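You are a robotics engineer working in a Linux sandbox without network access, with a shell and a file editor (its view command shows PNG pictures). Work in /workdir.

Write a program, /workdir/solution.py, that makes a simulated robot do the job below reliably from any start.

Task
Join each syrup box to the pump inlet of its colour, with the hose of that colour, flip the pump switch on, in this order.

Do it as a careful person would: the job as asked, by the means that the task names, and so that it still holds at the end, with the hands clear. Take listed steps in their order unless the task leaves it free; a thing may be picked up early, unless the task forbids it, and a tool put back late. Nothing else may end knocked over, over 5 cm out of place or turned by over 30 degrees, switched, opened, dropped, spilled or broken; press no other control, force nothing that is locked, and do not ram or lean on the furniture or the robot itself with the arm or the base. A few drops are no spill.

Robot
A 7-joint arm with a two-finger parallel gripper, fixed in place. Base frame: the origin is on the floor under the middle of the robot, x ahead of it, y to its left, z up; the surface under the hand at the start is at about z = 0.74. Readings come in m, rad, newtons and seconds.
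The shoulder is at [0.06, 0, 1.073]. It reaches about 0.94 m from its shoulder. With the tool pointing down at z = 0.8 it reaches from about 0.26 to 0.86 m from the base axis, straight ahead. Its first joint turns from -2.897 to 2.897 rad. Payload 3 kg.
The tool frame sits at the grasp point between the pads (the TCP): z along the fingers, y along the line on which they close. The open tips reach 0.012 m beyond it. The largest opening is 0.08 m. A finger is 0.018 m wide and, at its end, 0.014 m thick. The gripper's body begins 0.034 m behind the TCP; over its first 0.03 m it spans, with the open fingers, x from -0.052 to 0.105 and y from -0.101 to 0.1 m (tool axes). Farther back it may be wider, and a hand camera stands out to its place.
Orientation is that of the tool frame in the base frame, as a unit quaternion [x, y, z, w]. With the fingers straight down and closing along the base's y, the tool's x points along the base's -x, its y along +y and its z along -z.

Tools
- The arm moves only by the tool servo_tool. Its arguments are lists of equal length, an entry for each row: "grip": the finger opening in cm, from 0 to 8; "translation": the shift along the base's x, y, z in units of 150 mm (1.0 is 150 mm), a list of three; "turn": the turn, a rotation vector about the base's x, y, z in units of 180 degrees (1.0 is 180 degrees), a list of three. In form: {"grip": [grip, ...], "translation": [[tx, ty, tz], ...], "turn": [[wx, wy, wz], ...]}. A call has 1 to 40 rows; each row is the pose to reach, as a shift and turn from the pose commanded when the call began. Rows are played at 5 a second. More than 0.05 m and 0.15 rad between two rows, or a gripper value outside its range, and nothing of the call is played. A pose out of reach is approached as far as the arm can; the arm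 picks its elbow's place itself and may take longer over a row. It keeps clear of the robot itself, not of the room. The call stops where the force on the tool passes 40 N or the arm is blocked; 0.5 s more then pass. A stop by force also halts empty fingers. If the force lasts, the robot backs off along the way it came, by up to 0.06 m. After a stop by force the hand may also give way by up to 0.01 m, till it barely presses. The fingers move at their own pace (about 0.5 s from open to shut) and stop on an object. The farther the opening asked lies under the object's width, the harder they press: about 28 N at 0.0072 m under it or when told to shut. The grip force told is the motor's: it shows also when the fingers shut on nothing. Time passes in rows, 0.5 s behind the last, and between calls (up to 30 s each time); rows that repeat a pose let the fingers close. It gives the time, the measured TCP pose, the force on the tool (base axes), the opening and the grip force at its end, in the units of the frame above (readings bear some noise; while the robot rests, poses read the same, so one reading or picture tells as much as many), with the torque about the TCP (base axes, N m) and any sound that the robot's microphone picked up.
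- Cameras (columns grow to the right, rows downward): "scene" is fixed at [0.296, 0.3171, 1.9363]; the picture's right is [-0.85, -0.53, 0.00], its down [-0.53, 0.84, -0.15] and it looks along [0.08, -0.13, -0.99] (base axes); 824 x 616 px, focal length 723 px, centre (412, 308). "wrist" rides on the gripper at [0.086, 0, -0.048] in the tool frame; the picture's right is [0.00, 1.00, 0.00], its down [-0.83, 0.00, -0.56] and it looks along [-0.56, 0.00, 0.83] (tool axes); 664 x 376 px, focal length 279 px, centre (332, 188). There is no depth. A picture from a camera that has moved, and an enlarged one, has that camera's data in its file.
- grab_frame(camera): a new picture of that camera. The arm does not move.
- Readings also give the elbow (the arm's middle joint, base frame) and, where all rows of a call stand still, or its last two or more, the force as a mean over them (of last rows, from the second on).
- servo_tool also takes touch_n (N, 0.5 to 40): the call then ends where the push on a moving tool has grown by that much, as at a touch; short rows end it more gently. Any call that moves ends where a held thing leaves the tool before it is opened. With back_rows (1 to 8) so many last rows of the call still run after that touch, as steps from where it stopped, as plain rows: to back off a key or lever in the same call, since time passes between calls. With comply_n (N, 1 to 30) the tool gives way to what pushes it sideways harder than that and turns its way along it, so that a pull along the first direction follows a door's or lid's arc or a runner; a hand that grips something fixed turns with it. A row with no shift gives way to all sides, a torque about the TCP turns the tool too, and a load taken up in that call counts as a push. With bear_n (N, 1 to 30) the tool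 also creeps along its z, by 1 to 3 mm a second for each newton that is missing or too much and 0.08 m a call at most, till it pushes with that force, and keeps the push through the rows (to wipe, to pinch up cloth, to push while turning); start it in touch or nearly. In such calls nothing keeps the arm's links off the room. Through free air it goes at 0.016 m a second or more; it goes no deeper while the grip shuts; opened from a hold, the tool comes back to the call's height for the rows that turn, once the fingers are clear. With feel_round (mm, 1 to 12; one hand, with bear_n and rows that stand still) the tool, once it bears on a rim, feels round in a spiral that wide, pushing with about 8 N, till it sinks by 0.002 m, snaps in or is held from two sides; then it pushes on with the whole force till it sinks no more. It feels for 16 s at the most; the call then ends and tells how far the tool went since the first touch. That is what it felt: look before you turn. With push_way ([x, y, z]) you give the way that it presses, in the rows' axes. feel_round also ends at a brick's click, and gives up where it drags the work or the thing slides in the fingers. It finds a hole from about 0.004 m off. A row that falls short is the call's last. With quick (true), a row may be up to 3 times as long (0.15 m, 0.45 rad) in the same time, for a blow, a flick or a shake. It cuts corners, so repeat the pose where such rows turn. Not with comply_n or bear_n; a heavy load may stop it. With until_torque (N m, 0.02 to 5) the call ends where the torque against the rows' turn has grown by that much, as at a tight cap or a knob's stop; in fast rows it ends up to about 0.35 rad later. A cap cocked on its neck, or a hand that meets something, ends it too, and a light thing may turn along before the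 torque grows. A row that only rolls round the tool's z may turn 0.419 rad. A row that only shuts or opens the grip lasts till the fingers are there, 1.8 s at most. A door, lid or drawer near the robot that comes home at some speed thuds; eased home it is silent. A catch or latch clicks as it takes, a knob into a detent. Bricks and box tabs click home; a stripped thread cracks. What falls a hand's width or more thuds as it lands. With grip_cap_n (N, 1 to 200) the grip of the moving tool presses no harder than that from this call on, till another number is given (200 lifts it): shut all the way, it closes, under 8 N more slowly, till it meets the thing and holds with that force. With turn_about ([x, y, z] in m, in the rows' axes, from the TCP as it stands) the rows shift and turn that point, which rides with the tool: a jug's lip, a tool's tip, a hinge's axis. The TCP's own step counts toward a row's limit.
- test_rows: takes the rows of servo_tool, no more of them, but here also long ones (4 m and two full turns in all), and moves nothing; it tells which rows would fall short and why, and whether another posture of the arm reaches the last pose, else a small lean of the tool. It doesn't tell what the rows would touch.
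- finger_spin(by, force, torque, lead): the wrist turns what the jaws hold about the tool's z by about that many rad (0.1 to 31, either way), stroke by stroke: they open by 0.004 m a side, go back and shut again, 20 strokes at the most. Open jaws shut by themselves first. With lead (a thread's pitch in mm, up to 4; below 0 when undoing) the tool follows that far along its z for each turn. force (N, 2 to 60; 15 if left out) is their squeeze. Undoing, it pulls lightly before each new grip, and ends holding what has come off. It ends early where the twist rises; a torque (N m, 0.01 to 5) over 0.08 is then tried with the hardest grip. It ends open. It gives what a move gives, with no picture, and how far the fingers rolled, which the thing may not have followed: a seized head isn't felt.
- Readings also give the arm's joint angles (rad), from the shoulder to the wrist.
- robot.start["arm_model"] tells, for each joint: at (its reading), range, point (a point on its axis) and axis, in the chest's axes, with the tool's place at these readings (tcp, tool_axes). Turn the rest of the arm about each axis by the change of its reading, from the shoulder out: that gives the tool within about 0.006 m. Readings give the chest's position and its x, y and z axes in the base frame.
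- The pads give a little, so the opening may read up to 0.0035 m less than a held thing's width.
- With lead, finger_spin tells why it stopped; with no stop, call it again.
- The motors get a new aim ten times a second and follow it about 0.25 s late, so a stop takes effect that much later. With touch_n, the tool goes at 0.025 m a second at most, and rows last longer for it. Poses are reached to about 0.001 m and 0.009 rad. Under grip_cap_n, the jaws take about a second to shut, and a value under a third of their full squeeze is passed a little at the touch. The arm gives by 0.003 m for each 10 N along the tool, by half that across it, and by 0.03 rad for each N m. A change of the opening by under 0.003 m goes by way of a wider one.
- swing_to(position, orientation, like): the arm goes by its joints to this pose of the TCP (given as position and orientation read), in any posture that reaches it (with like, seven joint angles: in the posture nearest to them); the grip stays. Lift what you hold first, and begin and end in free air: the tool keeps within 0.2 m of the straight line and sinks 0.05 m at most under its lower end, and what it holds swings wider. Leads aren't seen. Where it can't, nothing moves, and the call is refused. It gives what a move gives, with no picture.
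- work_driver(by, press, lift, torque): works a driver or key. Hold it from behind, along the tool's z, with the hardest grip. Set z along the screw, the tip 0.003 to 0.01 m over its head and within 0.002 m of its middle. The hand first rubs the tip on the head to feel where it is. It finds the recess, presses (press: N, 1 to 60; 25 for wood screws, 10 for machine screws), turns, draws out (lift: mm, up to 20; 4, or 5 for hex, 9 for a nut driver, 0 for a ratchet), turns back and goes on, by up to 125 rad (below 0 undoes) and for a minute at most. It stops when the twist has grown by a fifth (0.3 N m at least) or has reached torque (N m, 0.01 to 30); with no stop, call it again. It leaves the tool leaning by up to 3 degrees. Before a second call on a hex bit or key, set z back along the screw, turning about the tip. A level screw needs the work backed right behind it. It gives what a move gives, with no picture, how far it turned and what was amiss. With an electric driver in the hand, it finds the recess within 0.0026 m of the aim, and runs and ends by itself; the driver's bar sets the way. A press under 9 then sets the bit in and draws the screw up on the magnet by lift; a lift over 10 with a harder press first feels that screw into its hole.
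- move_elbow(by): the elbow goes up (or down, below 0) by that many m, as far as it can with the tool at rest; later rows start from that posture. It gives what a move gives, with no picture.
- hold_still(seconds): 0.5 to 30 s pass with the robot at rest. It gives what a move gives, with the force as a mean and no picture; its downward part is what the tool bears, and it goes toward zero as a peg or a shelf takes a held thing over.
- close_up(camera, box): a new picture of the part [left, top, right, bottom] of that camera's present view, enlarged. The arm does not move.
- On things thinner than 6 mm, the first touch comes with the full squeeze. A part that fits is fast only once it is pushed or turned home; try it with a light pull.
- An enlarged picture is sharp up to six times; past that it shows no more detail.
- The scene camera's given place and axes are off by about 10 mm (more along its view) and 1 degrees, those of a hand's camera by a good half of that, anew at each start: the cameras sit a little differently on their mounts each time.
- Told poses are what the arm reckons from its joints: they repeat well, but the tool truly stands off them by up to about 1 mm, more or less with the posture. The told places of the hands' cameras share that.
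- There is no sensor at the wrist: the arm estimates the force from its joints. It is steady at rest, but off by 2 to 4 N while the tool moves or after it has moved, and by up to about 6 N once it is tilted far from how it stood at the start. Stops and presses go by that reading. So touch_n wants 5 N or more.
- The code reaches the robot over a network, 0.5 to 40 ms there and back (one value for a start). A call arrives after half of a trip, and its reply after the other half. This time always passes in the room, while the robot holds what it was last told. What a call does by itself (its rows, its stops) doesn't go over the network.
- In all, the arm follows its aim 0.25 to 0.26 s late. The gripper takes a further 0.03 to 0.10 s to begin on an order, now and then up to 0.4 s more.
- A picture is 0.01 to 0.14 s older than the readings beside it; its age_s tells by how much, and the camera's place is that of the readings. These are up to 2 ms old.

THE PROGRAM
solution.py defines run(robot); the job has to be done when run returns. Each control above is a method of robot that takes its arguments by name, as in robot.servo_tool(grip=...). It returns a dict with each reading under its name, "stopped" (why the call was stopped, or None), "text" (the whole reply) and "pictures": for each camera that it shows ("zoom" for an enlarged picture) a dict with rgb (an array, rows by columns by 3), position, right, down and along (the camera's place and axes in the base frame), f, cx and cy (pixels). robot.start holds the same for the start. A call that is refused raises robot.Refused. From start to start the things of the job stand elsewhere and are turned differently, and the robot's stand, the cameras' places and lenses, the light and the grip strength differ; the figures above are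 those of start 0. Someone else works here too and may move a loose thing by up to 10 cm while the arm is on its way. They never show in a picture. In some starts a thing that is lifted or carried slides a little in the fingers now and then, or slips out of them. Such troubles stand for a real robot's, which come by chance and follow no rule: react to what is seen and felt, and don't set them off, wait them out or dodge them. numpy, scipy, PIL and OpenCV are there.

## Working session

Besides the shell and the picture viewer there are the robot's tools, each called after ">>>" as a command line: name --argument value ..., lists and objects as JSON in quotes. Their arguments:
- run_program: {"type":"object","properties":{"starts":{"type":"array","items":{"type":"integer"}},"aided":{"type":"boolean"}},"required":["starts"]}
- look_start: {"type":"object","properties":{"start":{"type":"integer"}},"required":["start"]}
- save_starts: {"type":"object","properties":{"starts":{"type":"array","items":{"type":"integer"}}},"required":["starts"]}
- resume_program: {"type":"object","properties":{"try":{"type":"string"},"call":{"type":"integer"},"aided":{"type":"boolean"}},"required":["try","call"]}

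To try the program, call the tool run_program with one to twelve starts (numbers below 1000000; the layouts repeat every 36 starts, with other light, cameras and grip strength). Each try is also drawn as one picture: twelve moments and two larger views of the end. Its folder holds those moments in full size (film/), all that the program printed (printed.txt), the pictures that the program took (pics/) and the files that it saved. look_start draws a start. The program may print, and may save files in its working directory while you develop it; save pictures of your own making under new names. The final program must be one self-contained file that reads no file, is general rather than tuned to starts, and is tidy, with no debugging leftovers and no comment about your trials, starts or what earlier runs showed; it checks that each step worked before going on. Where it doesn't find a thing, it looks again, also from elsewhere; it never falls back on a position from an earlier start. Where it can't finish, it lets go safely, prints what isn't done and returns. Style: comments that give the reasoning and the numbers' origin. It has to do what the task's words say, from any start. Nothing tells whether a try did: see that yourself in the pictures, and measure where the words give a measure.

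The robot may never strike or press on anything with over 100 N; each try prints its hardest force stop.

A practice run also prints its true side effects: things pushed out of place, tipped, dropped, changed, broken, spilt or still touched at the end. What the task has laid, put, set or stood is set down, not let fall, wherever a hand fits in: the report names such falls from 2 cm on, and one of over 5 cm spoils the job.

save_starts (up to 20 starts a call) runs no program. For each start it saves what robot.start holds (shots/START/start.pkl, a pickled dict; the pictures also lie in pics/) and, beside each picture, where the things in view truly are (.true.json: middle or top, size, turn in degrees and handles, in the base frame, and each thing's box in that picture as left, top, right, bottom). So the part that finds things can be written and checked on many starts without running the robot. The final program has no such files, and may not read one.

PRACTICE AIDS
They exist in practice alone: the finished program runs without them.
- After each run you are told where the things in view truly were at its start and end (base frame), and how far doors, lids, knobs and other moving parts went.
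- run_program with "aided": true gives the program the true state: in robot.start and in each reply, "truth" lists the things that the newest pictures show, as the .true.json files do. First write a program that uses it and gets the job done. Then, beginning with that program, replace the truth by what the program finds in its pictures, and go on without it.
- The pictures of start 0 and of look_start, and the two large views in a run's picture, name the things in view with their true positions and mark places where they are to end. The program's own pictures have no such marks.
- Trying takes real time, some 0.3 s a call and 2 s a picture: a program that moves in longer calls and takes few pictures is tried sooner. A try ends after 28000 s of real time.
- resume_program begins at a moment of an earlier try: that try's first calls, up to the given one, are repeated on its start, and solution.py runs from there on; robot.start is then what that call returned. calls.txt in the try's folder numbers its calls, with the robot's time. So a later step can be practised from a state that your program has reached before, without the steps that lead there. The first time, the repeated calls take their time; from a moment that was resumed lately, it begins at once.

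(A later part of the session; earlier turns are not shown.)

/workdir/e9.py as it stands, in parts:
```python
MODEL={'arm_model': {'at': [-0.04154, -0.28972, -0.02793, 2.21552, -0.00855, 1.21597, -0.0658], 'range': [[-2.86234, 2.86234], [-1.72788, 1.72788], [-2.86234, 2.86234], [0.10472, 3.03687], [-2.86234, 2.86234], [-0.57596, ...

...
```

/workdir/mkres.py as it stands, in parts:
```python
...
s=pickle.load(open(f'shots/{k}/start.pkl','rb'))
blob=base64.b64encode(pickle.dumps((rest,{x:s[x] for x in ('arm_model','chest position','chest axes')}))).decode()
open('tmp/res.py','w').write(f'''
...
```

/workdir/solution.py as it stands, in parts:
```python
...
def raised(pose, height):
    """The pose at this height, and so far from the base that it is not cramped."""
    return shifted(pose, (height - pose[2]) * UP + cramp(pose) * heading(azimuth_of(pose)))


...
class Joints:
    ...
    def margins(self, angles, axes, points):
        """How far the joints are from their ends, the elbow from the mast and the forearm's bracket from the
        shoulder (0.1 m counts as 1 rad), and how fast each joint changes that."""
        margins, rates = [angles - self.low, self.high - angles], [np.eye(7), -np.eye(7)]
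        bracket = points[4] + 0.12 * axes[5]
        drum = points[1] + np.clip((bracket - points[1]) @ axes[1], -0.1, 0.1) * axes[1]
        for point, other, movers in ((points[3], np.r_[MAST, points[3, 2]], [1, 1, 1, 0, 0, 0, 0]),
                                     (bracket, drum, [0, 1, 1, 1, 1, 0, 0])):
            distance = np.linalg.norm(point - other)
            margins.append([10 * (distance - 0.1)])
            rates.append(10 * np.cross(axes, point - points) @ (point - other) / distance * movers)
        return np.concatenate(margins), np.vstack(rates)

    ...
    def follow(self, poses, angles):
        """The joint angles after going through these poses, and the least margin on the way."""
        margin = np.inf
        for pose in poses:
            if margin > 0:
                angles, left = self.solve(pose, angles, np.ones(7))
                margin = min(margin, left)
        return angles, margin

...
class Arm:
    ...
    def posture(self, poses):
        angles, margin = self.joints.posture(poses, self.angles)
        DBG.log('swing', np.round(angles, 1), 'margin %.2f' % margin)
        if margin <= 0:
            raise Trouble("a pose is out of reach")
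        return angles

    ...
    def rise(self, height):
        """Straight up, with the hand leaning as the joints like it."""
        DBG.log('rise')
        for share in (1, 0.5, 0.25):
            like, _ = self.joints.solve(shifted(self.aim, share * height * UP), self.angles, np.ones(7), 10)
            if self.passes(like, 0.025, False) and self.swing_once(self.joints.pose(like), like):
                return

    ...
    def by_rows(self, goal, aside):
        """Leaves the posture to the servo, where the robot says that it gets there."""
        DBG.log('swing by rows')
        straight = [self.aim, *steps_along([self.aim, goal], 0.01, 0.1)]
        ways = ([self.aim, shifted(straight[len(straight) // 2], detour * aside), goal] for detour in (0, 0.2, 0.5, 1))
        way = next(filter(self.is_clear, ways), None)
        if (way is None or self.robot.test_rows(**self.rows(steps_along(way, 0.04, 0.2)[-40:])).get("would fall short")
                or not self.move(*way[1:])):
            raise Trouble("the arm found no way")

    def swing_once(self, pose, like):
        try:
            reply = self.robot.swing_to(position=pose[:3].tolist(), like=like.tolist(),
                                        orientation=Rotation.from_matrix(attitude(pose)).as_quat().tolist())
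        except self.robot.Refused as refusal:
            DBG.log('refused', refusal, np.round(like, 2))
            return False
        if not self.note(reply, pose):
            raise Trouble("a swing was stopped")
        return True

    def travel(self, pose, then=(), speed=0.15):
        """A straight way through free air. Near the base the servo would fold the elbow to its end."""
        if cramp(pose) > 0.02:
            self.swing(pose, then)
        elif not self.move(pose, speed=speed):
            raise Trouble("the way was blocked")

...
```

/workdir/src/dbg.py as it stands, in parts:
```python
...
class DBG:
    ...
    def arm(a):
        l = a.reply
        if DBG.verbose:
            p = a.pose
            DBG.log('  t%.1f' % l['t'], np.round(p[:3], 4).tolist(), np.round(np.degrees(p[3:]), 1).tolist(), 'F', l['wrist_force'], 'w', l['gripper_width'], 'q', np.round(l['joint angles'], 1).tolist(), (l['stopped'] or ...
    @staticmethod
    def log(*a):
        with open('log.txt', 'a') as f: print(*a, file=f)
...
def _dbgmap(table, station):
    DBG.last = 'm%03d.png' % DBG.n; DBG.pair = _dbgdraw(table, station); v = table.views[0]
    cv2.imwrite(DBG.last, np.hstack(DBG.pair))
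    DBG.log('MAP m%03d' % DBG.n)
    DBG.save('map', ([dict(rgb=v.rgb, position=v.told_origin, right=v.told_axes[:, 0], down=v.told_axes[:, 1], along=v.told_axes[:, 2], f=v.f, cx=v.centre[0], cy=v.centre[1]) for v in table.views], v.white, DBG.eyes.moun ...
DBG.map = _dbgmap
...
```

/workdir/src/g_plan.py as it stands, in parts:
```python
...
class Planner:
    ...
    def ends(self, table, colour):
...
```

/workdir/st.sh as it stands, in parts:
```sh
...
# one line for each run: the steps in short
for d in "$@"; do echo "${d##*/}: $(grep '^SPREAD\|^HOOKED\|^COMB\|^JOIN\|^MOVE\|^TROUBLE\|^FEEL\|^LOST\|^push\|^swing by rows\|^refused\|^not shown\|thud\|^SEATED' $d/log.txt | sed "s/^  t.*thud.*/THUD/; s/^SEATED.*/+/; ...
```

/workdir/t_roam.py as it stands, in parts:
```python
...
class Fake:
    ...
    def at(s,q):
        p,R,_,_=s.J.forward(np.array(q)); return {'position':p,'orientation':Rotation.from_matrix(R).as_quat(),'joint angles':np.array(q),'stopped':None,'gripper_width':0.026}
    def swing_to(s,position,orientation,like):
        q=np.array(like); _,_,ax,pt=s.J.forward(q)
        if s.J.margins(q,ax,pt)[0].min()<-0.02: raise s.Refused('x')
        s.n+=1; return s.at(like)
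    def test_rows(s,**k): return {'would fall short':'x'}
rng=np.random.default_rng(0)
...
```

```bash
cd /workdir; rm -rf tmp/src_v6; cp -r src tmp/src_v6; cat > src/a_base.py <<'E'
"""Joins each syrup box to the pump inlet of its colour with the hose of that colour, then switches the pump on.

The pump and the six boxes stand in a row with their ports toward the robot, and the hoses lie before them.
1. Find the row, calibrate the hand camera on the white rings round the inlets, and measure the boxes' spouts.
2. Over and over: map the hoses from two views, then plug in a plug that lies free, or move a hose so that one
   does. Each step starts from new pictures, so a hose that was moved or has slipped is simply found again.
   A plug counts as joined when its latch is heard to snap, and for as long as later pictures show it in its port.
3. With all twelve plugs joined, slide the switch to ON and look that it stays there.

Units are m, rad and N. The row's frame has its origin on the floor under the middle of the pump's front, with
u into the boxes, v along the row to the left and z up. A pose is [x, y, z, yaw, tilt, roll] in the base frame:
the fingers lean from straight down by the tilt toward the yaw, with the camera trailing behind them.
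"""
from collections import Counter

import cv2
import numpy as np
from scipy.optimize import least_squares
from scipy.sparse.csgraph import dijkstra
from scipy.spatial import cKDTree
from scipy.spatial.transform import Rotation

# ---------------------------------------------------------------------------------------------- The equipment
# Sizes are measured on the equipment. Where anything stands, and which colour is where, comes from the pictures.

TABLE = 0.74
BOX_TOP, BOX_DEPTH, BOX_HALF, LABEL_DEPTH = 0.89, 0.20, 0.043, 0.05
PUMP_TOP, PUMP_DEPTH, PUMP_HALF, KNOB_TOP = 0.84, 0.20, 0.125, 0.856
ROW_HALF = 0.395                                       # half the pump and three boxes of 0.09 m
PORT_Z = 0.785
INLET_SLOTS = (-0.10, -0.06, -0.02, 0.02, 0.06, 0.10)  # the inlets' places along the pump
INLET_RING, BOX_RING = 0.01475, 0.01665                # radii of the white lines round the ports
PLUG_RADIUS, BODY_RADIUS = 0.008, 0.0077               # a plug's eight-sided body: over its corners, and on average
PLUG_HALF, TIP_LENGTH, FERRULE_RADIUS = 0.015, 0.012, 0.005

# Hues in degrees, against the table as white. Brown is a dull orange, so chroma alone tells those two apart.
HUES = {"red": (-20, 7), "brown": (7, 37), "orange": (7, 37), "yellow": (37, 70),
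        "green": (85, 160), "blue": (195, 250)}
ORANGE_CHROMA = 0.37
CARDBOARD = ((24, 42), (0.25, 0.66), (0.60, 1.5))      # ranges of hue, saturation and value
UNSEEN, BARE = 0, 1
LABELS = {colour: k for k, colour in enumerate(HUES, 2)}


class Trouble(Exception):
    """A step did not work; whatever the hand holds must be put down before the next."""


# --------------------------------------------------------------------------------------------------- Geometry

UP = np.array([0.0, 0.0, 1.0])


def heading(angle):
    return np.array([np.cos(angle), np.sin(angle), 0.0])


def bearing(vectors):
    return np.arctan2(vectors[..., 1], vectors[..., 0])


def turn(axis, angle):
    return Rotation.from_rotvec(np.asarray(axis, float) * angle).as_matrix()


def spun(points, yaws):
    """The points turned about the upright axis, once for each of the yaws."""
    cos, sin = np.cos(yaws)[..., None], np.sin(yaws)[..., None]
    x, y, z = np.atleast_2d(points).T
    return np.stack([cos * x - sin * y, sin * x + cos * y, z + 0 * cos], -1)


def wrap(angle):
    return (angle + np.pi) % (2 * np.pi) - np.pi


def grid(*axes):
    """All combinations of the values, one in each row."""
    return np.stack(np.meshgrid(*axes, indexing="ij"), -1).reshape(-1, len(axes))


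class Frame:
    """An upright frame with its origin on the floor."""

    def __init__(self, origin, yaw):
        self.origin, self.yaw = np.array([origin[0], origin[1], 0.0]), yaw
        self.axes = turn(UP, yaw)

    def world(self, local):
        return np.asarray(local, float) @ self.axes.T + self.origin

    def local(self, world):
        return (np.asarray(world, float) - self.origin) @ self.axes


# --------------------------------------------------------------------------------------------------- Pictures

def disc(diameter):
    return cv2.getStructuringElement(cv2.MORPH_ELLIPSE, (diameter, diameter))


def label_of(hue, chroma):
    labels = np.full(np.shape(hue), BARE)
    for colour, (low, high) in HUES.items():
        labels[(hue >= low) & (hue < high)] = LABELS[colour]
    return np.where((labels == LABELS["orange"]) & (chroma < ORANGE_CHROMA), LABELS["brown"], labels)


class View:
    """A picture freed of its colour cast, with its camera. The mount is the camera's shift and turn from its
    told place, in its own axes."""

    def __init__(self, picture, white=None, mount=None):
        self.rgb = picture["rgb"]
        self.told_origin = np.array(picture["position"], float)
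        self.told_axes = np.array([picture[k] for k in ("right", "down", "along")], float).T
        self.f, self.centre = picture["f"], np.array([picture["cx"], picture["cy"]], float)
        self.size = np.array(self.rgb.shape[1::-1])
        self.remount(np.zeros(6) if mount is None else mount)
        self.balance(self.guess_white() if white is None else white)

    def remount(self, mount):
        self.origin = self.told_origin + self.told_axes @ mount[:3]
        self.axes = self.told_axes @ Rotation.from_rotvec(mount[3:]).as_matrix()

    def guess_white(self):
        """Until the table's place is known, the palest quarter of the picture stands in for it."""
        pixels = self.rgb[::4, ::4].reshape(-1, 3).astype(float)
        pale = pixels[pixels.min(1) >= np.percentile(pixels.min(1), 75)]
        return np.median(pale, 0)

    def balance(self, white):
        self.white = white
        self.image = cv2.GaussianBlur(self.rgb.astype(np.float32), (0, 0), 0.6) / np.float32(white)
        self.hsv = cv2.cvtColor(self.image, cv2.COLOR_RGB2HSV)
        # Hues run from -60 to 300 degrees, so that red is in one piece.
        self.hsv[..., 0] = (self.hsv[..., 0] + 60) % 360 - 60

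    def labels(self, blur=5):
        """The colour of each pixel. A blurred edge is cut where the saturation has fallen to half."""
        hue, saturation, value = np.moveaxis(self.hsv, -1, 0)
        chroma = saturation * value
        strongest = cv2.dilate(saturation, disc(blur))
        # Shadows on the table stay under this saturation, and the grain of dark things under this chroma.
        painted = (saturation > 0.5 * strongest) & (strongest > 0.27) & (chroma > 0.07)
        # Gloss pales a stripe in the middle of a plug.
        painted |= (cv2.morphologyEx(np.uint8(painted), cv2.MORPH_CLOSE, disc(9)) > 0) & (saturation > 0.17)
        chroma = cv2.dilate(chroma, disc(blur))
        # The same gloss turns brown toward red, but leaves it duller than red is.
        return np.where(painted, label_of(hue + 6 * (chroma < 0.28), chroma), BARE).astype(np.uint8)

    def project(self, points):
        local = (np.asarray(points, float) - self.origin) @ self.axes
        return self.centre + self.f * local[..., :2] / np.maximum(local[..., 2:], 1e-6)

    def on_plane(self, pixels, point, normal):
        rays = (np.asarray(pixels, float) - self.centre) / self.f @ self.axes[:, :2].T + self.axes[:, 2]
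        return self.origin + rays * (((point - self.origin) @ normal) / (rays @ normal))[..., None]

    def pick(self, image, points):
        """The image's values at a list of points of any length; 0 outside the picture."""
        pixels = self.project(points)
        columns, rows = np.clip(pixels, 0, self.size - 1).astype(int).T
        return image[rows, columns] * ((pixels >= 0) & (pixels < self.size)).all(1)

    def sample(self, image, points, blend=cv2.INTER_LINEAR):
        """The image's values at an array of points, blended between pixels."""
        # Pixel k covers k to k + 1, so its middle is at k + 0.5.
        pixels = np.clip(self.project(points) - 0.5, -1e4, 1e4).astype(np.float32)
        shape = pixels.shape[:-1]
        pixels = pixels.reshape(-1, shape[-1], 2)
        values = cv2.remap(image, pixels[..., 0], pixels[..., 1], blend)
        return values.reshape(shape + image.shape[2:])


E
cat > src/b_row.py <<'E'
def find_row(views):
    """The row's frame to about 2 cm, with a score of 2.5 at best. Seen from above, the row is a dark pump between
    two runs of cardboard with coloured labels along their front; that pattern is tried at every place and yaw."""
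    step, reach = 0.01, 1.3
    line = np.arange(-reach, reach, step)
    plane = grid(line, line, [0.0]).reshape(len(line), len(line), 3)
    maps = np.zeros((3, len(line), len(line)), np.float32)
    for view in views:
        card = cv2.inRange(view.hsv, *np.transpose(CARDBOARD)).astype(np.float32) / 255
        label = np.float32((view.labels() > BARE) & (view.hsv[..., 1] > 0.4)) * (1 - card)
        dark = ((view.hsv[..., 2] < 0.6) & (view.hsv[..., 1] < 0.3)).astype(np.float32)
        for k, (mask, z) in enumerate(((card, BOX_TOP), (label, BOX_TOP), (dark, PUMP_TOP))):
            maps[k] = np.maximum(maps[k], view.sample(cv2.blur(mask, (5, 5)), plane + z * UP))
    patch = np.arange(-45, 46) * step
    patch = grid(patch, patch, [0.0]).reshape(91, 91, 3)
    best = (-np.inf, None)
    for yaw in np.radians(np.arange(-180, 180, 2)):
        u, v, _ = np.moveaxis(Frame((0, 0), yaw).local(patch), -1, 0)
        boxes = (abs(v) > PUMP_HALF) & (abs(v) < ROW_HALF)
        card = boxes & (u > LABEL_DEPTH) & (u < BOX_DEPTH)
        label = boxes & (u > 0) & (u < LABEL_DEPTH)
        # The last 4 cm of the pump's top carry white caps.
        pump = (abs(v) < PUMP_HALF) & (u > 0) & (u < PUMP_DEPTH - 0.04)
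        share = [m / m.sum() for m in (card, label, pump)]
        kernels = (share[0] - 0.5 * share[1] - share[2], share[1] - share[0], 0.5 * share[2])
        score = sum(cv2.filter2D(m, -1, k.astype(np.float32), borderType=cv2.BORDER_CONSTANT)
                    for m, k in zip(maps, kernels))
        # The ports face the robot and lie within its reach.
        ahead = plane @ heading(yaw)
        score[(ahead < 0.3) | (np.linalg.norm(plane, axis=-1) > 1.0)] = -np.inf
        at = np.unravel_index(score.argmax(), score.shape)
        if score[at] > best[0]:
            best = (score[at], Frame(plane[at], yaw))
    return best


def circle(radius, count):
    """Points on a circle in a port's face."""
    angles = np.arange(count) * 2 * np.pi / count
    return radius * np.stack([0 * angles, np.cos(angles), np.sin(angles)], -1)


def find_rings(view, face, radius, depth, side, turns=(0.0,), count=1):
    """The clearest white rings within these spans of depth and side from a face, each as (the colour inside it,
    its frame, pixels on its line)."""
    scale = view.f / np.linalg.norm(face.world([0, np.mean(side), PORT_Z]) - view.origin)
    # What is white and under 4 mm wide, blurred by 1 mm so that a search in steps of 1.5 to 2 mm cannot miss it.
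    lines = cv2.morphologyEx(view.image.min(-1), cv2.MORPH_TOPHAT, disc(max(int(0.004 * scale) | 1, 5)))
    soft = cv2.GaussianBlur(np.minimum(lines / 0.2, 1), (0, 0), 0.001 * scale)
    centres = face.world(grid(np.arange(*depth, 0.002), np.arange(*side, 0.0015), [PORT_Z]))
    yaws, scores = face.yaw + np.array(turns), []
    for yaw in yaws:
        # Unlike lettering, a ring has no white just inside or outside it.
        around = [view.sample(soft, centres[:, None] + circle(share * radius, points) @ turn(UP, yaw).T).mean(1)
                  for share, points in ((1.0, 24), (0.7, 12), (1.25, 12))]
        scores.append(around[0] - 0.5 * (around[1] + around[2]))
    yaws, scores = yaws[np.argmax(scores, 0)], np.max(scores, 0)
    pixels, rings = view.project(centres), []
    while len(rings) < count and scores.max() > 0.08:
        best = scores.argmax()
        ring = Frame(centres[best], yaws[best])
        hue, saturation, value = np.median(
            view.sample(view.hsv, ring.world(circle(0.7 * radius, 24) + PORT_Z * UP), cv2.INTER_NEAREST), 0)
        label = label_of(hue, saturation * value)
        colour = next((colour for colour in HUES if LABELS[colour] == label), None)
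        rings.append((colour, ring, ring_pixels(view, lines, ring, radius)))
        scores[np.linalg.norm(pixels - pixels[best], axis=1) < 1.4 * radius * scale] = 0
    return rings


def ring_pixels(view, lines, face, radius):
    """The middle of the white line on each of 60 spokes, left out where it is hidden or is not one thin line."""
    centre = face.world(PORT_Z * UP)
    radii = radius + np.linspace(-0.0035, 0.0035, 57)
    spokes = circle(1.0, 60) @ face.axes.T
    profiles = view.sample(lines, centre + spokes[:, None] * radii[:, None])
    peak = profiles.max(1, keepdims=True)
    weight = np.maximum(profiles - 0.6 * peak, 0) + 1e-9
    at = weight @ radii / weight.sum(1)
    spread = np.sqrt(np.maximum(weight @ radii ** 2 / weight.sum(1) - at ** 2, 0))
    good = (peak[:, 0] > 0.06) & (spread < 0.0006)
    return view.project(centre + spokes * at[:, None])[good]


def ring_misfit(view, pixels, face, radius, z=PORT_Z):
    """By how many mm the pixels miss a ring on this face. On the true ring they miss by 0.1 to 0.2 mm."""
    centre = face.world(z * UP)
    return 1000 * (np.linalg.norm(view.on_plane(pixels, centre, face.axes[:, 0]) - centre, axis=1) - radius)


E
: > src/d_ring.py
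cat > src/c_arm.py <<'E'
# ---------------------------------------------------------------------------------------------------- The arm

SHOULDER = np.array([0.06, 0.0, 1.073])
MAST = np.array([-0.167, 0.162])            # the post on the robot's own stand, which the elbow can reach
POINTING_DOWN = np.diag([-1.0, 1.0, -1.0])
CRUISE = BOX_TOP + 0.05                     # at this height of the TCP the whole hand passes over the boxes
# Points on the outside of the hand, in the tool's axes.
HAND = np.concatenate([
    grid([-0.02, 0.02], np.linspace(-0.1, 0.1, 21), [-0.037]),       # the body's face
    grid([-0.03, 0.03], np.linspace(-0.1, 0.1, 11), [-0.07, -0.1]),  # the body farther back
    grid([-0.052], [-0.02, 0, 0.02], [-0.045, -0.085]),              # the block opposite the camera
    grid([0.07, 0.105], [-0.015, 0.015], [-0.053, -0.085]),          # the camera
    grid([-0.009, 0.009], [-0.028, 0.028], [0.012]),                 # the finger tips at the working opening
    spun([0.05, 0, -0.11], np.arange(8) * np.pi / 4)[:, 0],          # the wrist
])


def attitude(pose):
    """The tool's axes at a pose, or at each of an array of poses."""
    turns = Rotation.from_euler("ZXY", (pose[..., [3, 5, 4]] * [1, 1, -1]).reshape(-1, 3)).as_matrix()
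    return turns.reshape(*pose.shape[:-1], 3, 3) @ POINTING_DOWN


def pose_at(position, yaw, tilt, roll=0.0):
    return np.array([*position, yaw, tilt, roll], float)


def pose_of(position, axes):
    yaw, roll, pitch = Rotation.from_matrix(axes @ POINTING_DOWN).as_euler("ZXY")
    return pose_at(position, yaw, -pitch, roll)


def shifted(pose, shift):
    return pose + np.r_[shift, 0, 0, 0]


def hand_at(positions, axes):
    return HAND @ np.swapaxes(axes, -1, -2) + positions[..., None, :]


def azimuth_of(poses):
    return bearing(poses[..., :3] - SHOULDER)


def facing(poses):
    """The yaw against the arm's own direction, unwound to the span of the last joint: 45 +- 164 degrees."""
    return wrap(poses[..., 3] - azimuth_of(poses) - np.pi / 4) + np.pi / 4


def cramp(poses):
    """By how much the wrist, 0.207 m behind the TCP, is too near to the shoulder's upright axis. Within 0.33 m
    of it the elbow is folded almost to its end, unless it is swung to one side."""
    wrists = poses[..., :3] - 0.207 * attitude(poses)[..., 2]
    return np.maximum(0.33 - np.linalg.norm((wrists - SHOULDER)[..., :2], axis=-1), 0)


def raised(pose, height):
    """The pose at this height, and so far from the base that it is not cramped."""
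    return shifted(pose, (height - pose[2]) * UP + cramp(pose) * heading(azimuth_of(pose)))


def steps_along(way, metres, radians):
    """Poses along straight lines through a list of poses, from its first on, in steps of at most this size."""
    steps = []
    for start, goal in zip(way, way[1:]):
        change = goal - start
        change[3] = wrap(change[3])
        count = max(np.linalg.norm(change[:3]) / metres, abs(change[3:]).sum() / radians, 1)
        steps += [start + change * share for share in np.linspace(0, 1, int(np.ceil(count)) + 1)[1:]]
    return steps


class Joints:
    """The arm's kinematics, from its own model. The spare joint is used to choose postures from which a whole
    step can be done without meeting the end of a joint."""

    def __init__(self, start):
        model = start["arm_model"]
        chest, axes = np.array(start["chest position"]), np.array(start["chest axes"]).T
        self.zero = np.array(model["at"])
        self.low, self.high = np.array(model["range"]).T
        self.low[3] += 0.3  # a straight elbow could not move the tool along the arm
        self.axes = np.array(model["axis"]) @ axes.T
        self.axes /= np.linalg.norm(self.axes, axis=1, keepdims=True)
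        self.points = np.array(model["point"]) @ axes.T + chest
        self.tcp = axes @ model["tcp"] + chest
        self.tool = axes @ np.array(model["tool_axes"]).T

    def forward(self, angles):
        """The TCP, the tool's axes, and each joint's axis and a point on it."""
        turns = Rotation.from_rotvec(self.axes * (angles - self.zero)[:, None]).as_matrix()
        rotation, shift = np.eye(3), np.zeros(3)
        axes, points = [], []
        for step, axis, point in zip(turns, self.axes, self.points):
            axes.append(rotation @ axis)
            points.append(rotation @ point + shift)
            shift = shift + rotation @ (point - step @ point)
            rotation = rotation @ step
        return rotation @ self.tcp + shift, rotation @ self.tool, np.array(axes), np.array(points)

    def pose(self, angles):
        return pose_of(*self.forward(angles)[:2])

    def margins(self, angles, axes, points):
        """How far the joints are from their ends, the elbow from the mast and the forearm's bracket from the
        shoulder's drum (0.1 m counts as 1 rad), and how fast each joint changes that."""
        margins, rates = [angles - self.low, self.high - angles], [np.eye(7), -np.eye(7)]
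        bracket = points[4] + 0.12 * axes[5]
        drum = points[1] + np.clip((bracket - points[1]) @ axes[1], -0.1, 0.1) * axes[1]
        for point, other, movers in ((points[3], np.r_[MAST, points[3, 2]], [1, 1, 1, 0, 0, 0, 0]),
                                     (bracket, drum, [0, 1, 1, 1, 1, 0, 0])):
            # The middles of these parts are 0.1 m apart when they touch.
            distance = np.linalg.norm(point - other)
            margins.append([10 * (distance - 0.1)])
            rates.append(10 * np.cross(axes, point - points) @ (point - other) / distance * movers)
        return np.concatenate(margins), np.vstack(rates)

    def solve(self, pose, like, liking, turn_weight=1e5):
        """Joint angles for a pose and their least margin, which is -1 if the pose is not reached. Damped least
        squares weighs the pose first, then margins of 0.28 rad, then the likeness to the given angles."""
        goal, angles = attitude(pose), like.copy()
        scale = np.array([1e6] * 3 + [turn_weight] * 3)
        for _ in range(50):
            tcp, tool, axes, points = self.forward(angles)
            jacobian = np.c_[np.cross(axes, tcp - points), axes].T
            error = np.r_[pose[:3] - tcp, Rotation.from_matrix(goal @ tool.T).as_rotvec()]
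            margins, rates = self.margins(angles, axes, points)
            lacking, rates = 0.28 - margins[margins < 0.28], rates[margins < 0.28]
            step = np.linalg.solve(jacobian.T * scale @ jacobian + 30 * rates.T @ rates + np.diag(liking + 0.5),
                                   jacobian.T * scale @ error + 30 * rates.T @ lacking - liking * (angles - like))
            angles = angles + step * min(1, 0.4 / abs(step).max())
            if abs(step).max() < 2e-3:
                break
        # Reached means within 2 mm and, at the full weight of the turn, 0.02 rad.
        if np.linalg.norm(error[:3]) > 0.002 or turn_weight * error[3:] @ error[3:] > 40:
            return angles, -1.0
        return angles, margins.min()

    def follow(self, poses, angles):
        """The joint angles after going through these poses, and the least margin on the way."""
        margin = np.inf
        for pose in poses:
            if margin > 0:
                angles, left = self.solve(pose, angles, np.ones(7))
                margin = min(margin, left)
        return angles, margin

    def posture(self, poses, present):
        """Joint angles for the first pose from which the others follow, and their margin. The elbow is tried
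        upright and swung to either side; given enough margin, a near and upright posture wins."""
        azimuth, roll = azimuth_of(poses[0]), -facing(poses[0])
        best = (-np.inf, present, -1.0)
        for elbow, wrist in ((0, 0), (0.4, 1.2), (-0.4, -1.2), (-0.5, 2.3), (0.8, -2.0), (1.0, 0), (-1.0, 0)):
            like = np.array([azimuth - elbow, 0.5, elbow, 2.0, wrist, 0.6, roll - wrist])
            first, margin = self.solve(poses[0], like, np.array([0, 0, 1.0, 0, 0.3, 0, 0]))
            margin = min(margin, self.follow(poses[1:], first)[1])
            score = min(margin, 0.25) - 0.02 * np.linalg.norm(first - present) - 0.03 * first[2] ** 2
            if margin > 0 and score > best[0]:
                best = (score, first, margin)
            if margin > 0.4:
                break
        return best[1:]


class Arm:
    """Moves to poses in the base frame. Short, exact moves go by the servo's rows; long ones by swings of the
    joints, each checked beforehand against the boxes, the pump and the table."""

    def __init__(self, robot):
        self.robot, self.reply = robot, robot.start
        self.joints = Joints(robot.start)
        self.aim = self.pose  # the pose last commanded, from which the servo's rows count
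        # How far points are from anything solid. Until the row is known, all under the boxes' tops counts as solid.
        self.gap = lambda points: points[..., 2] - BOX_TOP
        self.grip = min(robot.start["gripper_width"], 0.08)
        self.sounds, self.random = [], np.random.default_rng(0)

    @property
    def pose(self):
        return pose_of(self.reply["position"], Rotation.from_quat(self.reply["orientation"]).as_matrix())

    @property
    def angles(self):
        return np.array(self.reply["joint angles"])

    @property
    def force(self):
        return np.array(self.reply["wrist_force"])

    @property
    def width(self):
        return self.reply["gripper_width"]

    def rows(self, poses):
        """The poses in the servo's units: cm, 150 mm and 180 degrees."""
        back = attitude(self.aim).T
        return dict(grip=[100 * self.grip] * len(poses),
                    translation=[((p[:3] - self.aim[:3]) / 0.15).tolist() for p in poses],
                    turn=[(Rotation.from_matrix(attitude(p) @ back).as_rotvec() / np.pi).tolist() for p in poses])

    def note(self, reply, goal):
        """Takes in a reply, and tells whether the goal was reached."""
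        self.reply = reply
        if reply.get("heard"):
            self.sounds.append(str(reply["heard"]))
        arrived = not reply["stopped"] and not any("out of reach" in key for key in reply)
        self.aim = goal if arrived else self.pose
        DBG.arm(self)
        return arrived

    def play(self, poses, **options):
        # Twenty rows of 0.14 rad keep a call under half a turn, where its rotation vectors would flip.
        for k in range(0, len(poses), 20):
            part = poses[k:k + 20]
            if not self.note(self.robot.servo_tool(**self.rows(part), **options), part[-1]):
                return False
        return True

    def move(self, *goals, speed=0.12, **options):
        """Straight lines through the goals. Rows come five a second and may turn 0.15 rad."""
        return self.play(steps_along([self.aim, *goals], speed / 5, 0.14), **options)

    def set_grip(self, opening):
        self.grip = opening
        self.play([self.aim])

    def reaches(self, *poses):
        return self.joints.posture(poses, self.angles)[1] > 0.06

    def posture(self, poses):
        angles, margin = self.joints.posture(poses, self.angles)
        DBG.log('swing', np.round(angles, 1), 'margin %.2f' % margin)
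        if margin <= 0:
            raise Trouble("a pose is out of reach")
        return angles

    def is_clear(self, way):
        """Whether the hand stays 6 mm clear along straight lines, or as clear as at their ends."""
        poses = np.array([way[0], *steps_along(way, 0.005, 0.05)])
        gaps = self.gap(hand_at(poses[:, :3], attitude(poses))).min(1)
        return gaps.min() >= min(0.006, *gaps[[0, -1]] - 0.002)

    def over(self, pose):
        """The pose at cruising height from which a straight line leads to this one. Where a box keeps a cramped
        hand from moving outward, a more upright hand takes the wrist outward instead."""
        high = raised(pose, CRUISE)
        return high if self.is_clear([pose, high]) else pose_at([*pose[:2], CRUISE], pose[3], 0.4 * pose[4])

    def sweep(self, postures):
        """The places of the TCP in these postures, and how far the arm is from all else: the hand from the
        solids and from the 4 cm in which hoses lie, the 5 cm thick links from the solids, the arm from itself."""
        states = [self.joints.forward(angles) for angles in postures]
        margins = [self.joints.margins(angles, *state[2:])[0][-2:].min() for angles, state in zip(postures, states)]
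        tcps, axes, _, points = map(np.array, zip(*states))
        hand = hand_at(tcps, axes)
        return tcps, np.min([np.minimum(self.gap(hand), hand[..., 2] - TABLE - 0.04).min(1),
                             self.gap(points[:, 3:5]).min(1) - 0.05, 0.025 + 0.1 * np.array(margins)], 0)

    def swing_once(self, pose, like):
        try:
            reply = self.robot.swing_to(position=pose[:3].tolist(), like=like.tolist(),
                                        orientation=Rotation.from_matrix(attitude(pose)).as_quat().tolist())
        except self.robot.Refused:
            DBG.log('refused', np.round(like, 2))
            return False
        if not self.note(reply, pose):
            raise Trouble("a swing was stopped")
        return True

    def try_swing(self, end, stray, goal=None):
        """Turns the joints evenly to end, if the arm stays 2.5 cm clear (or as clear as where it is, or at the
        goal), strays no farther from the straight line, and sinks less than the 5 cm that the robot allows."""
        tcps, gaps = self.sweep(np.linspace(self.angles, end, 13))
        wanted = min(0.025, gaps[0] - 0.002, np.inf if goal is None else gaps[-1] - 0.002)
        return (gaps.min() >= wanted and tcps[:, 2].min() > min(tcps[0, 2], tcps[-1, 2]) - 0.04
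                and np.linalg.norm(tcps - np.linspace(tcps[0], tcps[-1], 13), axis=1).max() < stray
                and self.swing_once(self.joints.pose(end) if goal is None else goal, end))

    def roam(self, goal, then=()):
        """Any clear way for the empty hand, to a posture from which the poses in then follow: straight for the
        joints, else through a more upright posture, else through random ones, with more leeway at each attempt."""
        end, joints = self.posture([goal, *then]), self.joints
        for attempt in range(240):
            middle = (self.angles + end) / 2
            upright = np.array([azimuth_of((self.aim + goal) / 2), -0.2, 0, 1.9, 0, 1.4, middle[6]])
            middle += attempt % 4 / 3 * (upright - middle) + (attempt % 40 > 3) * self.random.normal(0, 0.4, 7)
            middle = np.clip(middle, joints.low + 0.1, joints.high - 0.1)
            way = np.r_[np.linspace(self.angles, middle, 9)[1:], np.linspace(middle, end, 9)[1:]]
            tcps, gaps = self.sweep([self.angles, *way])
            stray = cKDTree(np.linspace(tcps[0], tcps[-1], 20)).query(tcps)[0].max()
            if (gaps.min() < min(0.025, *gaps[[0, -1]] - 0.002) or stray > 0.2 + 0.002 * attempt
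                    or tcps[:, 2].min() < tcps[[0, -1], 2].min() - 0.04):
                way = []
            # The robot refuses a swing that strays 0.2 m, so each goes only as far along the way as it will take.
            while len(way):
                if self.try_swing(end, 0.15, goal):
                    return
                reached = (k for k in range(len(way) - 2, -1, -1) if self.try_swing(way[k], 0.15))
                way = way[next(reached, len(way)) + 1:]
            if attempt % 40 == 39:
                self.rise(0.06)
        self.by_rows(goal, 0.2 * UP)

    def rise(self, height):
        """Straight up, with the hand leaning as the joints like it."""
        DBG.log('rise')
        for share in (1, 0.5, 0.25):
            like, _ = self.joints.solve(shifted(self.aim, share * height * UP), self.angles, np.ones(7), 10)
            if self.try_swing(like, 0.025):
                return

    def swing(self, goal, then=(), aside=0.2 * UP):
        """A way within 2.5 cm of the straight line, as a tethered plug needs it, in the present posture if the
        poses in then allow that. A long way goes in stages, which bow aside where the line is blocked."""
        start, origin = self.angles, self.aim
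        end, margin = self.joints.follow(steps_along([origin, goal], 0.1, 0.6), start)
        if margin < 0.03 or self.joints.follow(then, end)[1] < 0.03:
            DBG.log('fresh')
            end = self.posture([goal, *then])
        done = 0.0
        while not self.try_swing(end, 0.025, goal):
            for turn_weight, stride, detour in grid([10, 0.01], [0.5, 0.3, 0.15, 0.07], [0, 0.2, 0.5, 1]):
                share = done + max(stride * (1 - done), 0.05)
                pose, even = shifted(origin + (goal - origin) * share, detour * aside), start + (end - start) * share
                pose[3] = self.joints.pose(even)[3]
                like, _ = self.joints.solve(pose, even, np.ones(7), turn_weight)
                # A stage must also bring the joints on, or the last one would have to do all of that.
                gain = np.linalg.norm(self.angles - end) - np.linalg.norm(like - end)
                if (share < 1 and gain > 0.5 * (share - done) * np.linalg.norm(end - start)
                        and self.try_swing(like, 0.025)):
                    done = share
                    break
            else:
                self.by_rows(goal, aside)
                return

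    def by_rows(self, goal, aside):
        """Leaves the posture to the servo, on a clear way that the robot says it can follow."""
        DBG.log('swing by rows')
        straight = [self.aim, *steps_along([self.aim, goal], 0.01, 0.1)]
        ways = ([self.aim, shifted(straight[len(straight) // 2], detour * aside), goal] for detour in (0, 0.2, 0.5, 1))
        way = next(filter(self.is_clear, ways), None)
        if (way is None or self.robot.test_rows(**self.rows(steps_along(way, 0.04, 0.2)[-40:])).get("would fall short")
                or not self.move(*way[1:])):
            raise Trouble("the arm found no way")

    def travel(self, pose, then=(), speed=0.15):
        """A straight way through free air. Near the base the servo would fold the elbow to its end."""
        if cramp(pose) > 0.02:
            self.swing(pose, then)
        elif not self.move(pose, speed=speed):
            raise Trouble("the way was blocked")

    def go(self, pose, then=()):
        """Up to cruising height, across, and down to the pose."""
        if self.aim[2] < CRUISE - 0.01 and not self.move(self.over(self.aim), speed=0.2):
            self.rise(max(CRUISE - self.aim[2], 0.02))
        if pose[2] >= CRUISE:
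            self.roam(pose, then)
        else:
            self.roam(self.over(pose), [pose, *then])
            self.travel(pose, then)

    def go_near(self, pose):
        """A place to look from need not be exact: it is drawn toward the middle of the reach until it is in it."""
        for _ in range(15):
            if self.reaches(pose):
                break
            outward = (pose[:3] - SHOULDER) * [1, 1, 0]
            distance = np.linalg.norm(outward)
            pose = shifted(pose, 0.02 * outward / distance * np.sign(0.5 - distance))
        self.go(pose)


E
cat > src/e_map.py <<'E'
# -------------------------------------------------------------------------------------------- Plugs and hoses

class Plug:
    """The coloured body of a plug; its x axis points to the tip."""

    def __init__(self, centre, yaw, pitch=0.0):
        self.centre, self.yaw, self.pitch = np.array(centre, float), yaw, pitch
        self.axes = turn(UP, yaw) @ turn((0, -1, 0), pitch)

    def world(self, local):
        return np.asarray(local, float) @ self.axes.T + self.centre

    def borders(self, eye):
        """Where the body's colour ends as seen from over one end (the far rim, the near ferrule and the two
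        sides): points, ways along the border and ways out of it, in the plug's axes."""
        x, y, z = (eye - self.centre) @ self.axes
        front, grazing = np.arctan2(z, y), np.arccos(BODY_RADIUS / np.hypot(y, z))
        axis, half, borders = np.array([-np.sign(x), 0, 0]), PLUG_HALF - 0.0005, []
        for angle in front + np.linspace(-1.1, 1.1, 11):
            spoke = np.array([0, np.cos(angle), np.sin(angle)])
            borders += [(half * axis + BODY_RADIUS * spoke, np.cross(axis, spoke), axis),
                        (-half * axis + FERRULE_RADIUS * spoke, np.cross(axis, spoke), -axis)]
        for angle, x in grid([front - grazing, front + grazing], np.linspace(-0.012, 0.012, 11)):
            spoke = np.array([0, np.cos(angle), np.sin(angle)])
            borders.append((x * axis + BODY_RADIUS * spoke, axis, spoke))
        return np.swapaxes(borders, 0, 1)


def fit_plug(views, colour, plug):
    """Fits the plug's outline to close views, seeking each border within 7 mm at first and 1 mm at last.
    None unless over half of the 44 border points agree to 0.5 mm."""
    scales = [view.f / np.linalg.norm(plug.centre - view.origin) / 1000 for view in views]
    # In the hand's shadow orange passes for brown.
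    kin = [LABELS[other] for other in HUES if HUES[other] == HUES[colour]]
    masks = [np.float32(np.isin(view.labels(int(2 * scale) | 1), kin)) for view, scale in zip(views, scales)]
    for span in (7.0, 5.0, 3.0, 1.5, 1.0):
        found = []
        for view, mask, scale in zip(views, masks, scales):
            points, along, out = plug.borders(view.origin)
            pixels = view.project(plug.world(points))
            along, out = [view.project(plug.world(points + 1e-4 * way)) - pixels for way in (along, out)]
            normals = along[:, ::-1] * [1, -1] / np.linalg.norm(along, axis=1, keepdims=True)
            normals *= np.sign((normals * out).sum(1, keepdims=True))
            steps = np.linspace(-span, span, 57) * scale
            lines = pixels[:, None] + normals[:, None] * steps[:, None]
            inside = cv2.remap(mask, np.float32(lines - 0.5), None, cv2.INTER_LINEAR) > 0.5
            distance = np.where(inside[:, :-1] & ~inside[:, 1:], abs(steps[:-1]), np.inf)
            good = np.isfinite(distance.min(1))
            border = (lines[:, :-1] + lines[:, 1:])[good, distance[good].argmin(1)] / 2
            found.append((view, points[good], border, normals[good] / scale))

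        def misfit(values):
            # Where the views leave it open, the plug lies level on the table, to within 4 mm and 0.2 rad.
            trial = Plug(values[:3], *values[3:])
            return np.concatenate([[(values[2] - TABLE - PLUG_RADIUS) / 0.004, values[4] / 0.2]]
                                  + [((view.project(trial.world(points)) - border) * normals).sum(1)
                                     for view, points, border, normals in found])

        fit = least_squares(misfit, [*plug.centre, plug.yaw, plug.pitch], loss="cauchy", f_scale=span / 3,
                            x_scale=[1e-3] * 3 + [0.05] * 2, max_nfev=20)
        plug = Plug(fit.x[:3], *fit.x[3:])
    agreeing = (abs(fit.fun) < 0.5).sum() / len(views)
    DBG.log('fit', colour, np.round(fit.x[:3], 4), np.round(np.degrees(fit.x[3:]), 1), 'agree', agreeing)
    # A plug can slope only as far as its middle is off the table.
    slope = max(plug.centre[2] - TABLE - BODY_RADIUS, 0) / PLUG_HALF
    return Plug(plug.centre, plug.yaw, np.clip(plug.pitch, -slope, slope)) if agreeing > 22 else None


def find_edge(views, row):
    """The u of the table's front edge: the sharpest change along the row that both views put at the same place.
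    Only what lies at the table's height does that."""
    depths, line = np.arange(-0.31, -0.17, 0.001), np.arange(-0.1, 0.1, 0.002)
    strengths = []
    for view in views:
        points = grid(depths, line + row.local(view.origin)[1], [TABLE]).reshape(len(depths), -1, 3)
        profile = np.median(view.sample(view.image, row.world(points)), 1)
        strengths.append(np.linalg.norm(profile[4:] - profile[:-4], axis=1))
    return depths[2 + np.min(strengths, 0).argmax()]


class Sheet:
    """One picture laid flat on the table in 1 mm cells, each coloured cell at the height at which a second
    picture agrees with it."""
    CORNER, SHAPE = np.array([-0.29, -0.66]), (400, 1320)  # the whole table before the row, in its frame
    HEIGHTS = np.arange(0.004, 0.053, 0.004)               # from a hose on the table to one at the ports' height

    def __init__(self, views, labels, station):
        (view, other), row = views, station.row
        self.row = row
        u, v = (np.arange(count) / 1000 + corner for count, corner in zip(self.SHAPE, self.CORNER))
        flat = row.world(grid(u, v, [TABLE + PLUG_RADIUS])).reshape(*self.SHAPE, 3)
        self.labels = view.sample(labels[0], flat, cv2.INTER_NEAREST)
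        self.labels[u < station.edge - 0.02] = UNSEEN
        cells = self.labels > BARE
        own, rays = self.labels[cells], flat[cells] - view.origin
        best, self.points = np.full(len(own), -np.inf), flat
        agreement, points = np.zeros(self.SHAPE, np.float32), flat[cells]
        weight = cv2.blur(np.float32(cells), (11, 11))[cells]
        for height in self.HEIGHTS:
            level = view.origin + rays * (TABLE + height - view.origin[2]) / rays[:, 2:]
            seen = other.pick(labels[1], level)
            # A place that the other view has hidden counts half. Where heights tie, the table wins.
            agreement[cells] = np.where(seen == own, 1.0, 0.5 * (seen != BARE))
            score = cv2.blur(agreement, (11, 11))[cells] / weight - 5 * abs(height - PLUG_RADIUS)
            points[score > best], best = level[score > best], np.maximum(score, best)
        self.points[cells] = points
        self.labels[cells] = np.where(best > 0.25, own, UNSEEN)

    def plugs(self, colour):
        """A 13 mm disc fits into a plug of 16 by 30 mm, but not into the 8 mm hose."""
        cells = np.uint8(self.labels == LABELS[colour])
        thick = cv2.morphologyEx(cv2.morphologyEx(cells, cv2.MORPH_CLOSE, disc(5)), cv2.MORPH_OPEN, disc(13))
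        count, parts = cv2.connectedComponents(thick)
        strand = self.points[(cells > 0) & (cv2.dilate(thick, disc(7)) == 0)][:, :2]
        for part in range(1, count):
            centre = self.points[(parts == part) & (cells > 0)].mean(0)
            spreads, axes = np.linalg.eigh(np.cov(self.row.axes[:2, :2] @ np.argwhere(parts == part).T / 1000))
            width, length = np.sqrt(12 * spreads)  # the sides of a rectangle with these variances
            if not (0.021 < length < 0.044 and 0.011 < width < 0.022 and centre[2] < TABLE + 0.026):
                continue
            # The hose leaves the rear end, past the bare 10 mm ferrule.
            ahead, astern = [(np.linalg.norm(strand - centre[:2] - way * 0.033 * axes[:, 1], axis=1) < 0.011).sum()
                             for way in (1, -1)]
            if max(ahead, astern) > 15 + 1.5 * min(ahead, astern):
                yield Plug(centre, bearing(axes[:, 1] * np.sign(astern - ahead)))


class TableMap:
    """For each colour, points on its hose and its free plugs, from two views."""

    def __init__(self, views, station):
        self.views = views
        labels = [view.labels() for view in views]
        # The labels and spouts have the hoses' colours, so the boxes and the pump are blanked out.
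        for view, image in zip(views, labels):
            for frame, near, far, half, top in station.solids():
                corners = frame.world(grid([near - 0.005, far], [-half - 0.004, half + 0.004], [TABLE, top + 0.004]))
                outline = cv2.convexHull(np.clip(view.project(corners), -9e3, 9e3).astype(np.int32))
                cv2.fillConvexPoly(image, outline, UNSEEN)
        sheets = [Sheet(views[::way], labels[::way], station) for way in (1, -1)]
        self.hoses, self.plugs = {}, {}
        for colour in HUES:
            points = []
            for sheet in sheets:
                # Colour fringes are under 3 mm wide, and specks smaller than a hose's cross-section.
                cells = cv2.morphologyEx(np.uint8(sheet.labels == LABELS[colour]), cv2.MORPH_OPEN, disc(3))
                _, parts, sizes, _ = cv2.connectedComponentsWithStats(cells)
                kept = (cells > 0) & (sizes[parts, cv2.CC_STAT_AREA] > 50)
                points.append(sheet.points[::2, ::2][kept[::2, ::2]])
            self.hoses[colour], self.plugs[colour] = np.concatenate(points), []
            for plug in (plug for sheet in sheets for plug in sheet.plugs(colour)):
                known = [other.centre for other in self.plugs[colour]]
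                known += [station.ports[port].world([-0.025, 0, PORT_Z]) for port in station.seated]
                if all(np.linalg.norm(plug.centre - centre) > 0.02 for centre in known):
                    self.plugs[colour].append(plug)
        self.others = {colour: cKDTree(np.concatenate([self.hoses[other] for other in HUES if other != colour])[:, :2])
                       for colour in HUES}

    def lengths(self, colour, root):
        """The length of hose from its root on, as a function of places on it."""
        nodes = np.unique(np.round(np.vstack([root, self.hoses[colour]])[:, :2] / 0.005), axis=0) * 0.005
        tree, hops = cKDTree(nodes), np.linalg.norm(nodes[:, None] - nodes, axis=-1)
        # Long hops count for more, so a hidden stretch is bridged only where no way leads round.
        order, before = dijkstra(hops * (1 + hops / 0.012), indices=tree.query(root[:2])[1], return_predecessors=True)
        lengths = np.zeros(len(nodes))
        for k in np.argsort(order)[1:]:
            lengths[k] = lengths[before[k]] + hops[k, before[k]]
        return lambda points: lengths[tree.query(points[..., :2])[1]]

    def room(self, colour, poses, shape):
        """How far a flat shape that rides with each pose stays from the hoses of other colours, up to 4 cm."""
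        points = (spun(shape, poses[..., 3]) + poses[..., None, :3])[..., :2]
        return np.minimum(self.others[colour].query(points, distance_upper_bound=0.04)[0].min(-1), 0.04)


E
cat > src/f_station.py <<'E'
# --------------------------------------------------------------------------------------- Measuring the station

class Station:
    """What is known of the pump and the boxes. A port is (colour, "inlet" or "box"); its frame lies under its
    middle with x into it."""

    def __init__(self, row):
        self.row, self.edge = row, None
        self.ports, self.seated = {}, set()

    def solids(self, plugs=False):
        """Blocks, each as (frame, near end, far end, half width, top)."""
        solids = [(self.row, 0, PUMP_DEPTH, PUMP_HALF, PUMP_TOP)]
        solids += [(face, 0, BOX_DEPTH, BOX_HALF, BOX_TOP) for (_, kind), face in self.ports.items() if kind == "box"]
        if plugs:
            # A joined plug stands out by its body, its ferrule and a stiff bit of hose.
            solids += [(self.ports[port], -0.045, 0, 0.009, PORT_Z + 0.009) for port in self.seated]
        return solids

    def gap(self, points, plugs=True):
        gap = np.inf
        for frame, near, far, half, top in self.solids(plugs):
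            u, v, z = np.moveaxis(frame.local(points), -1, 0)
            gap = np.minimum(gap, np.maximum(np.maximum(near - u, u - far), np.maximum(abs(v) - half, z - top)))
        return gap

    def clearance(self, poses, plugs=True):
        return self.gap(hand_at(poses[..., :3], attitude(poses)), plugs).min(-1)

    def pose(self, u, v, z, yaw, tilt):
        """A pose given in the row's frame, with its angles in degrees."""
        return pose_at(self.row.world([u, v, z]), self.row.yaw + np.radians(yaw), np.radians(tilt))

    def anchor(self, colour):
        """The kind of port in which this hose is already joined, or None."""
        return next((kind for kind in ("inlet", "box") if (colour, kind) in self.seated), None)

    def side_of(self, colour):
        return np.sign(self.row.local(self.ports[colour, "box"].origin)[1])

    def colours(self, side):
        return [colour for colour, kind in self.ports if kind == "box" and self.side_of(colour) == side]


class Eyes:
    """The hand camera, with its white and its true place on the mount once they are measured."""

    def __init__(self, robot, arm):
        self.robot, self.arm = robot, arm
        self.white, self.mount = None, np.zeros(6)
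        self.lens = View(robot.start["pictures"]["wrist"])
        start = arm.pose
        self.lens_origin = (self.lens.told_origin - start[:3]) @ attitude(start)
        self.lens_axes = attitude(start).T @ self.lens.told_axes

    def look(self):
        return View(self.robot.grab_frame(camera="wrist")["pictures"]["wrist"], self.white, self.mount)

    def look_at(self, points, margin):
        """A view of the points and this margin round them, enlarged up to five times; six is the sharp limit."""
        pose, lens = self.arm.pose, self.lens
        lens.told_origin = pose[:3] + attitude(pose) @ self.lens_origin
        lens.told_axes = attitude(pose) @ self.lens_axes
        lens.remount(self.mount)
        pixels = lens.project(np.atleast_2d(points))
        spare = margin * lens.f / np.linalg.norm(np.atleast_2d(points).mean(0) - lens.origin)
        size = lens.size * np.clip(((np.ptp(pixels, axis=0) + 2 * spare) / lens.size).max(), 0.2, 1)
        corner = np.clip((pixels.max(0) + pixels.min(0) - size) / 2, 0, lens.size - size)
        reply = self.robot.close_up(camera="wrist", box=[int(x) for x in (*corner, *(corner + size))])
        return View(reply["pictures"]["zoom"], self.white, self.mount)


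def locate_row(robot, eyes):
    """While the arm hides too much of the row for half the full score, it moves and both cameras look again."""
    views = [View(picture) for picture in robot.start["pictures"].values()]
    for azimuth in np.radians([0, 45, -45, 0]):
        score, row = find_row(views)
        if score > 1.2:
            return row
        eyes.arm.go(pose_at(0.4 * heading(azimuth) + 1.2 * UP, azimuth, 0.0))
        views += [eyes.look(), View(robot.grab_frame(camera="scene")["pictures"]["scene"])]
    raise Trouble("the pump and the boxes were not found")


def calibrate(eyes, station, aside):
    """The camera is told up to 6 mm and 0.6 degrees off, and a plug must meet its port within about 1 mm. So the
    camera's mount and the pump's place are fitted together to the inlets' rings, seen from four unlike poses."""
    sightings = []
    for u, v, *rest in ((-0.07, 0, 0.97, 0, -15), (-0.12, -0.1, 0.95, 40, 5), (-0.12, 0.1, 0.95, -40, 5),
                        (-0.10, 0, 0.86, 0, 15)):
        eyes.arm.go_near(station.pose(u, v + aside, *rest))
        if eyes.white is None:
            view = eyes.look()
            table = station.row.world(grid(np.linspace(-0.19, -0.06, 20), np.linspace(-0.25, 0.25, 50), [TABLE]))
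            eyes.white = np.median(view.sample(view.rgb, table), 0)
        view = eyes.look_at(station.row.world([[0, -PUMP_HALF, PORT_Z], [0, PUMP_HALF, PORT_Z]]), 0.035)
        rings = find_rings(view, station.row, INLET_RING, (-0.05, 0.05), (-0.15, 0.15), count=6)
        sightings += [(view, *ring) for ring in rings if ring[0] and len(ring[2]) > 35]
    centres = {colour: [face.origin for _, seen, face, _ in sightings if seen == colour] for colour in HUES}
    if min(map(len, centres.values())) < 2:
        raise Trouble("not all inlets were found")
    centres = {colour: np.median(found, 0) for colour, found in centres.items()}
    order = sorted(HUES, key=lambda colour: station.row.local(centres[colour])[1])
    slots = dict(zip(order, INLET_SLOTS))

    def inlet(values, colour):
        return Frame(Frame(values[6:8], values[8]).world([0, slots[colour], 0]), values[8])

    def misfit(values):
        errors = [values[:6] / np.repeat([0.01, 0.02], 3)]
        for view, colour, _, pixels in sightings:
            view.remount(values[:6])
            errors.append(ring_misfit(view, pixels, inlet(values, colour), INLET_RING))
        return np.concatenate(errors)

    guess = np.r_[np.zeros(6), np.mean(list(centres.values()), 0)[:2], station.row.yaw]
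    result = least_squares(misfit, guess, loss="soft_l1", f_scale=0.3, x_scale=1e-3)
    DBG.log('cal', len(sightings), np.round(result.x[:3] * 1e3, 1), np.round(np.degrees(result.x[3:6]), 2), result.x[6:], np.median(abs(result.fun)), eyes.white)
    if np.median(abs(result.fun)) > 0.4:
        raise Trouble("the inlets do not fit one pump")
    eyes.mount, station.row = result.x[:6], Frame(result.x[6:8], result.x[8])
    station.ports.update({(colour, "inlet"): inlet(result.x, colour) for colour in HUES})


def measure_boxes(eyes, station, side):
    """Finds the three spouts on one side of the pump, from up to three places. The boxes are loose, so each is
    sought up to 11 cm out of line and askew."""
    row, found = station.row, {}
    for u, v, z in ((-0.12, 0.26, 0.95), (-0.16, 0.33, 0.95), (-0.09, 0.2, 0.94)):
        eyes.arm.go_near(station.pose(u, side * v, z, 0, 10))
        view = eyes.look_at(row.world([[0, side * 0.15, PORT_Z], [0, side * 0.45, PORT_Z]]), 0.03)
        for colour, face, pixels in find_rings(view, row, BOX_RING, (-0.11, 0.03), sorted((side * 0.14, side * 0.48)),
                                               side * np.radians([0, 20]), count=4):
            if colour and colour not in found and len(pixels) > 35:
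                fit = least_squares(lambda p: ring_misfit(view, pixels, Frame(p[:2], p[2]), BOX_RING),
                                    [*face.origin[:2], face.yaw], loss="soft_l1", f_scale=0.2, x_scale=1e-3)
                if np.median(abs(fit.fun)) < 0.3:
                    found[colour] = Frame(fit.x[:2], fit.x[2])
                DBG.log('box', colour, len(pixels), np.round(row.local([*fit.x[:2], 0])[:2], 4), 'yaw %.1f' % np.degrees(fit.x[2] - row.yaw), 'med %.2f' % np.median(abs(fit.fun)))
        station.ports.update({(colour, "box"): face for colour, face in found.items()})
        # A joined plug may hide its ring.
        joined = {colour for colour in station.colours(side) if (colour, "box") in station.seated}
        if len(joined.union(found)) >= 3:
            return
    raise Trouble("not all boxes were found")


def survey(eyes, station, side, aside):
    """Maps one half of the table. From 0.3 m up a view spans 0.7 m of it, and the two views lie apart both along
    and across the row, so that a hose in any direction shows its height."""
    views = []
    places = [station.pose(-0.17, side * (0.14 + aside), 1.03, 0, -13),
              station.pose(-0.08, side * (0.28 + aside), 1.03, 0, -25)]
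    for pose in sorted(places, key=lambda pose: np.linalg.norm(pose[:3] - eyes.arm.aim[:3])):
        eyes.arm.go_near(pose)
        views.append(eyes.look())
    if station.edge is None:
        station.edge = find_edge(views, station.row)
        DBG.log('edge', station.edge)
    table = TableMap(views, station)
    DBG.map(table, station)
    return table


E
rm src/d_ring.py
```

```text
(no output)
```

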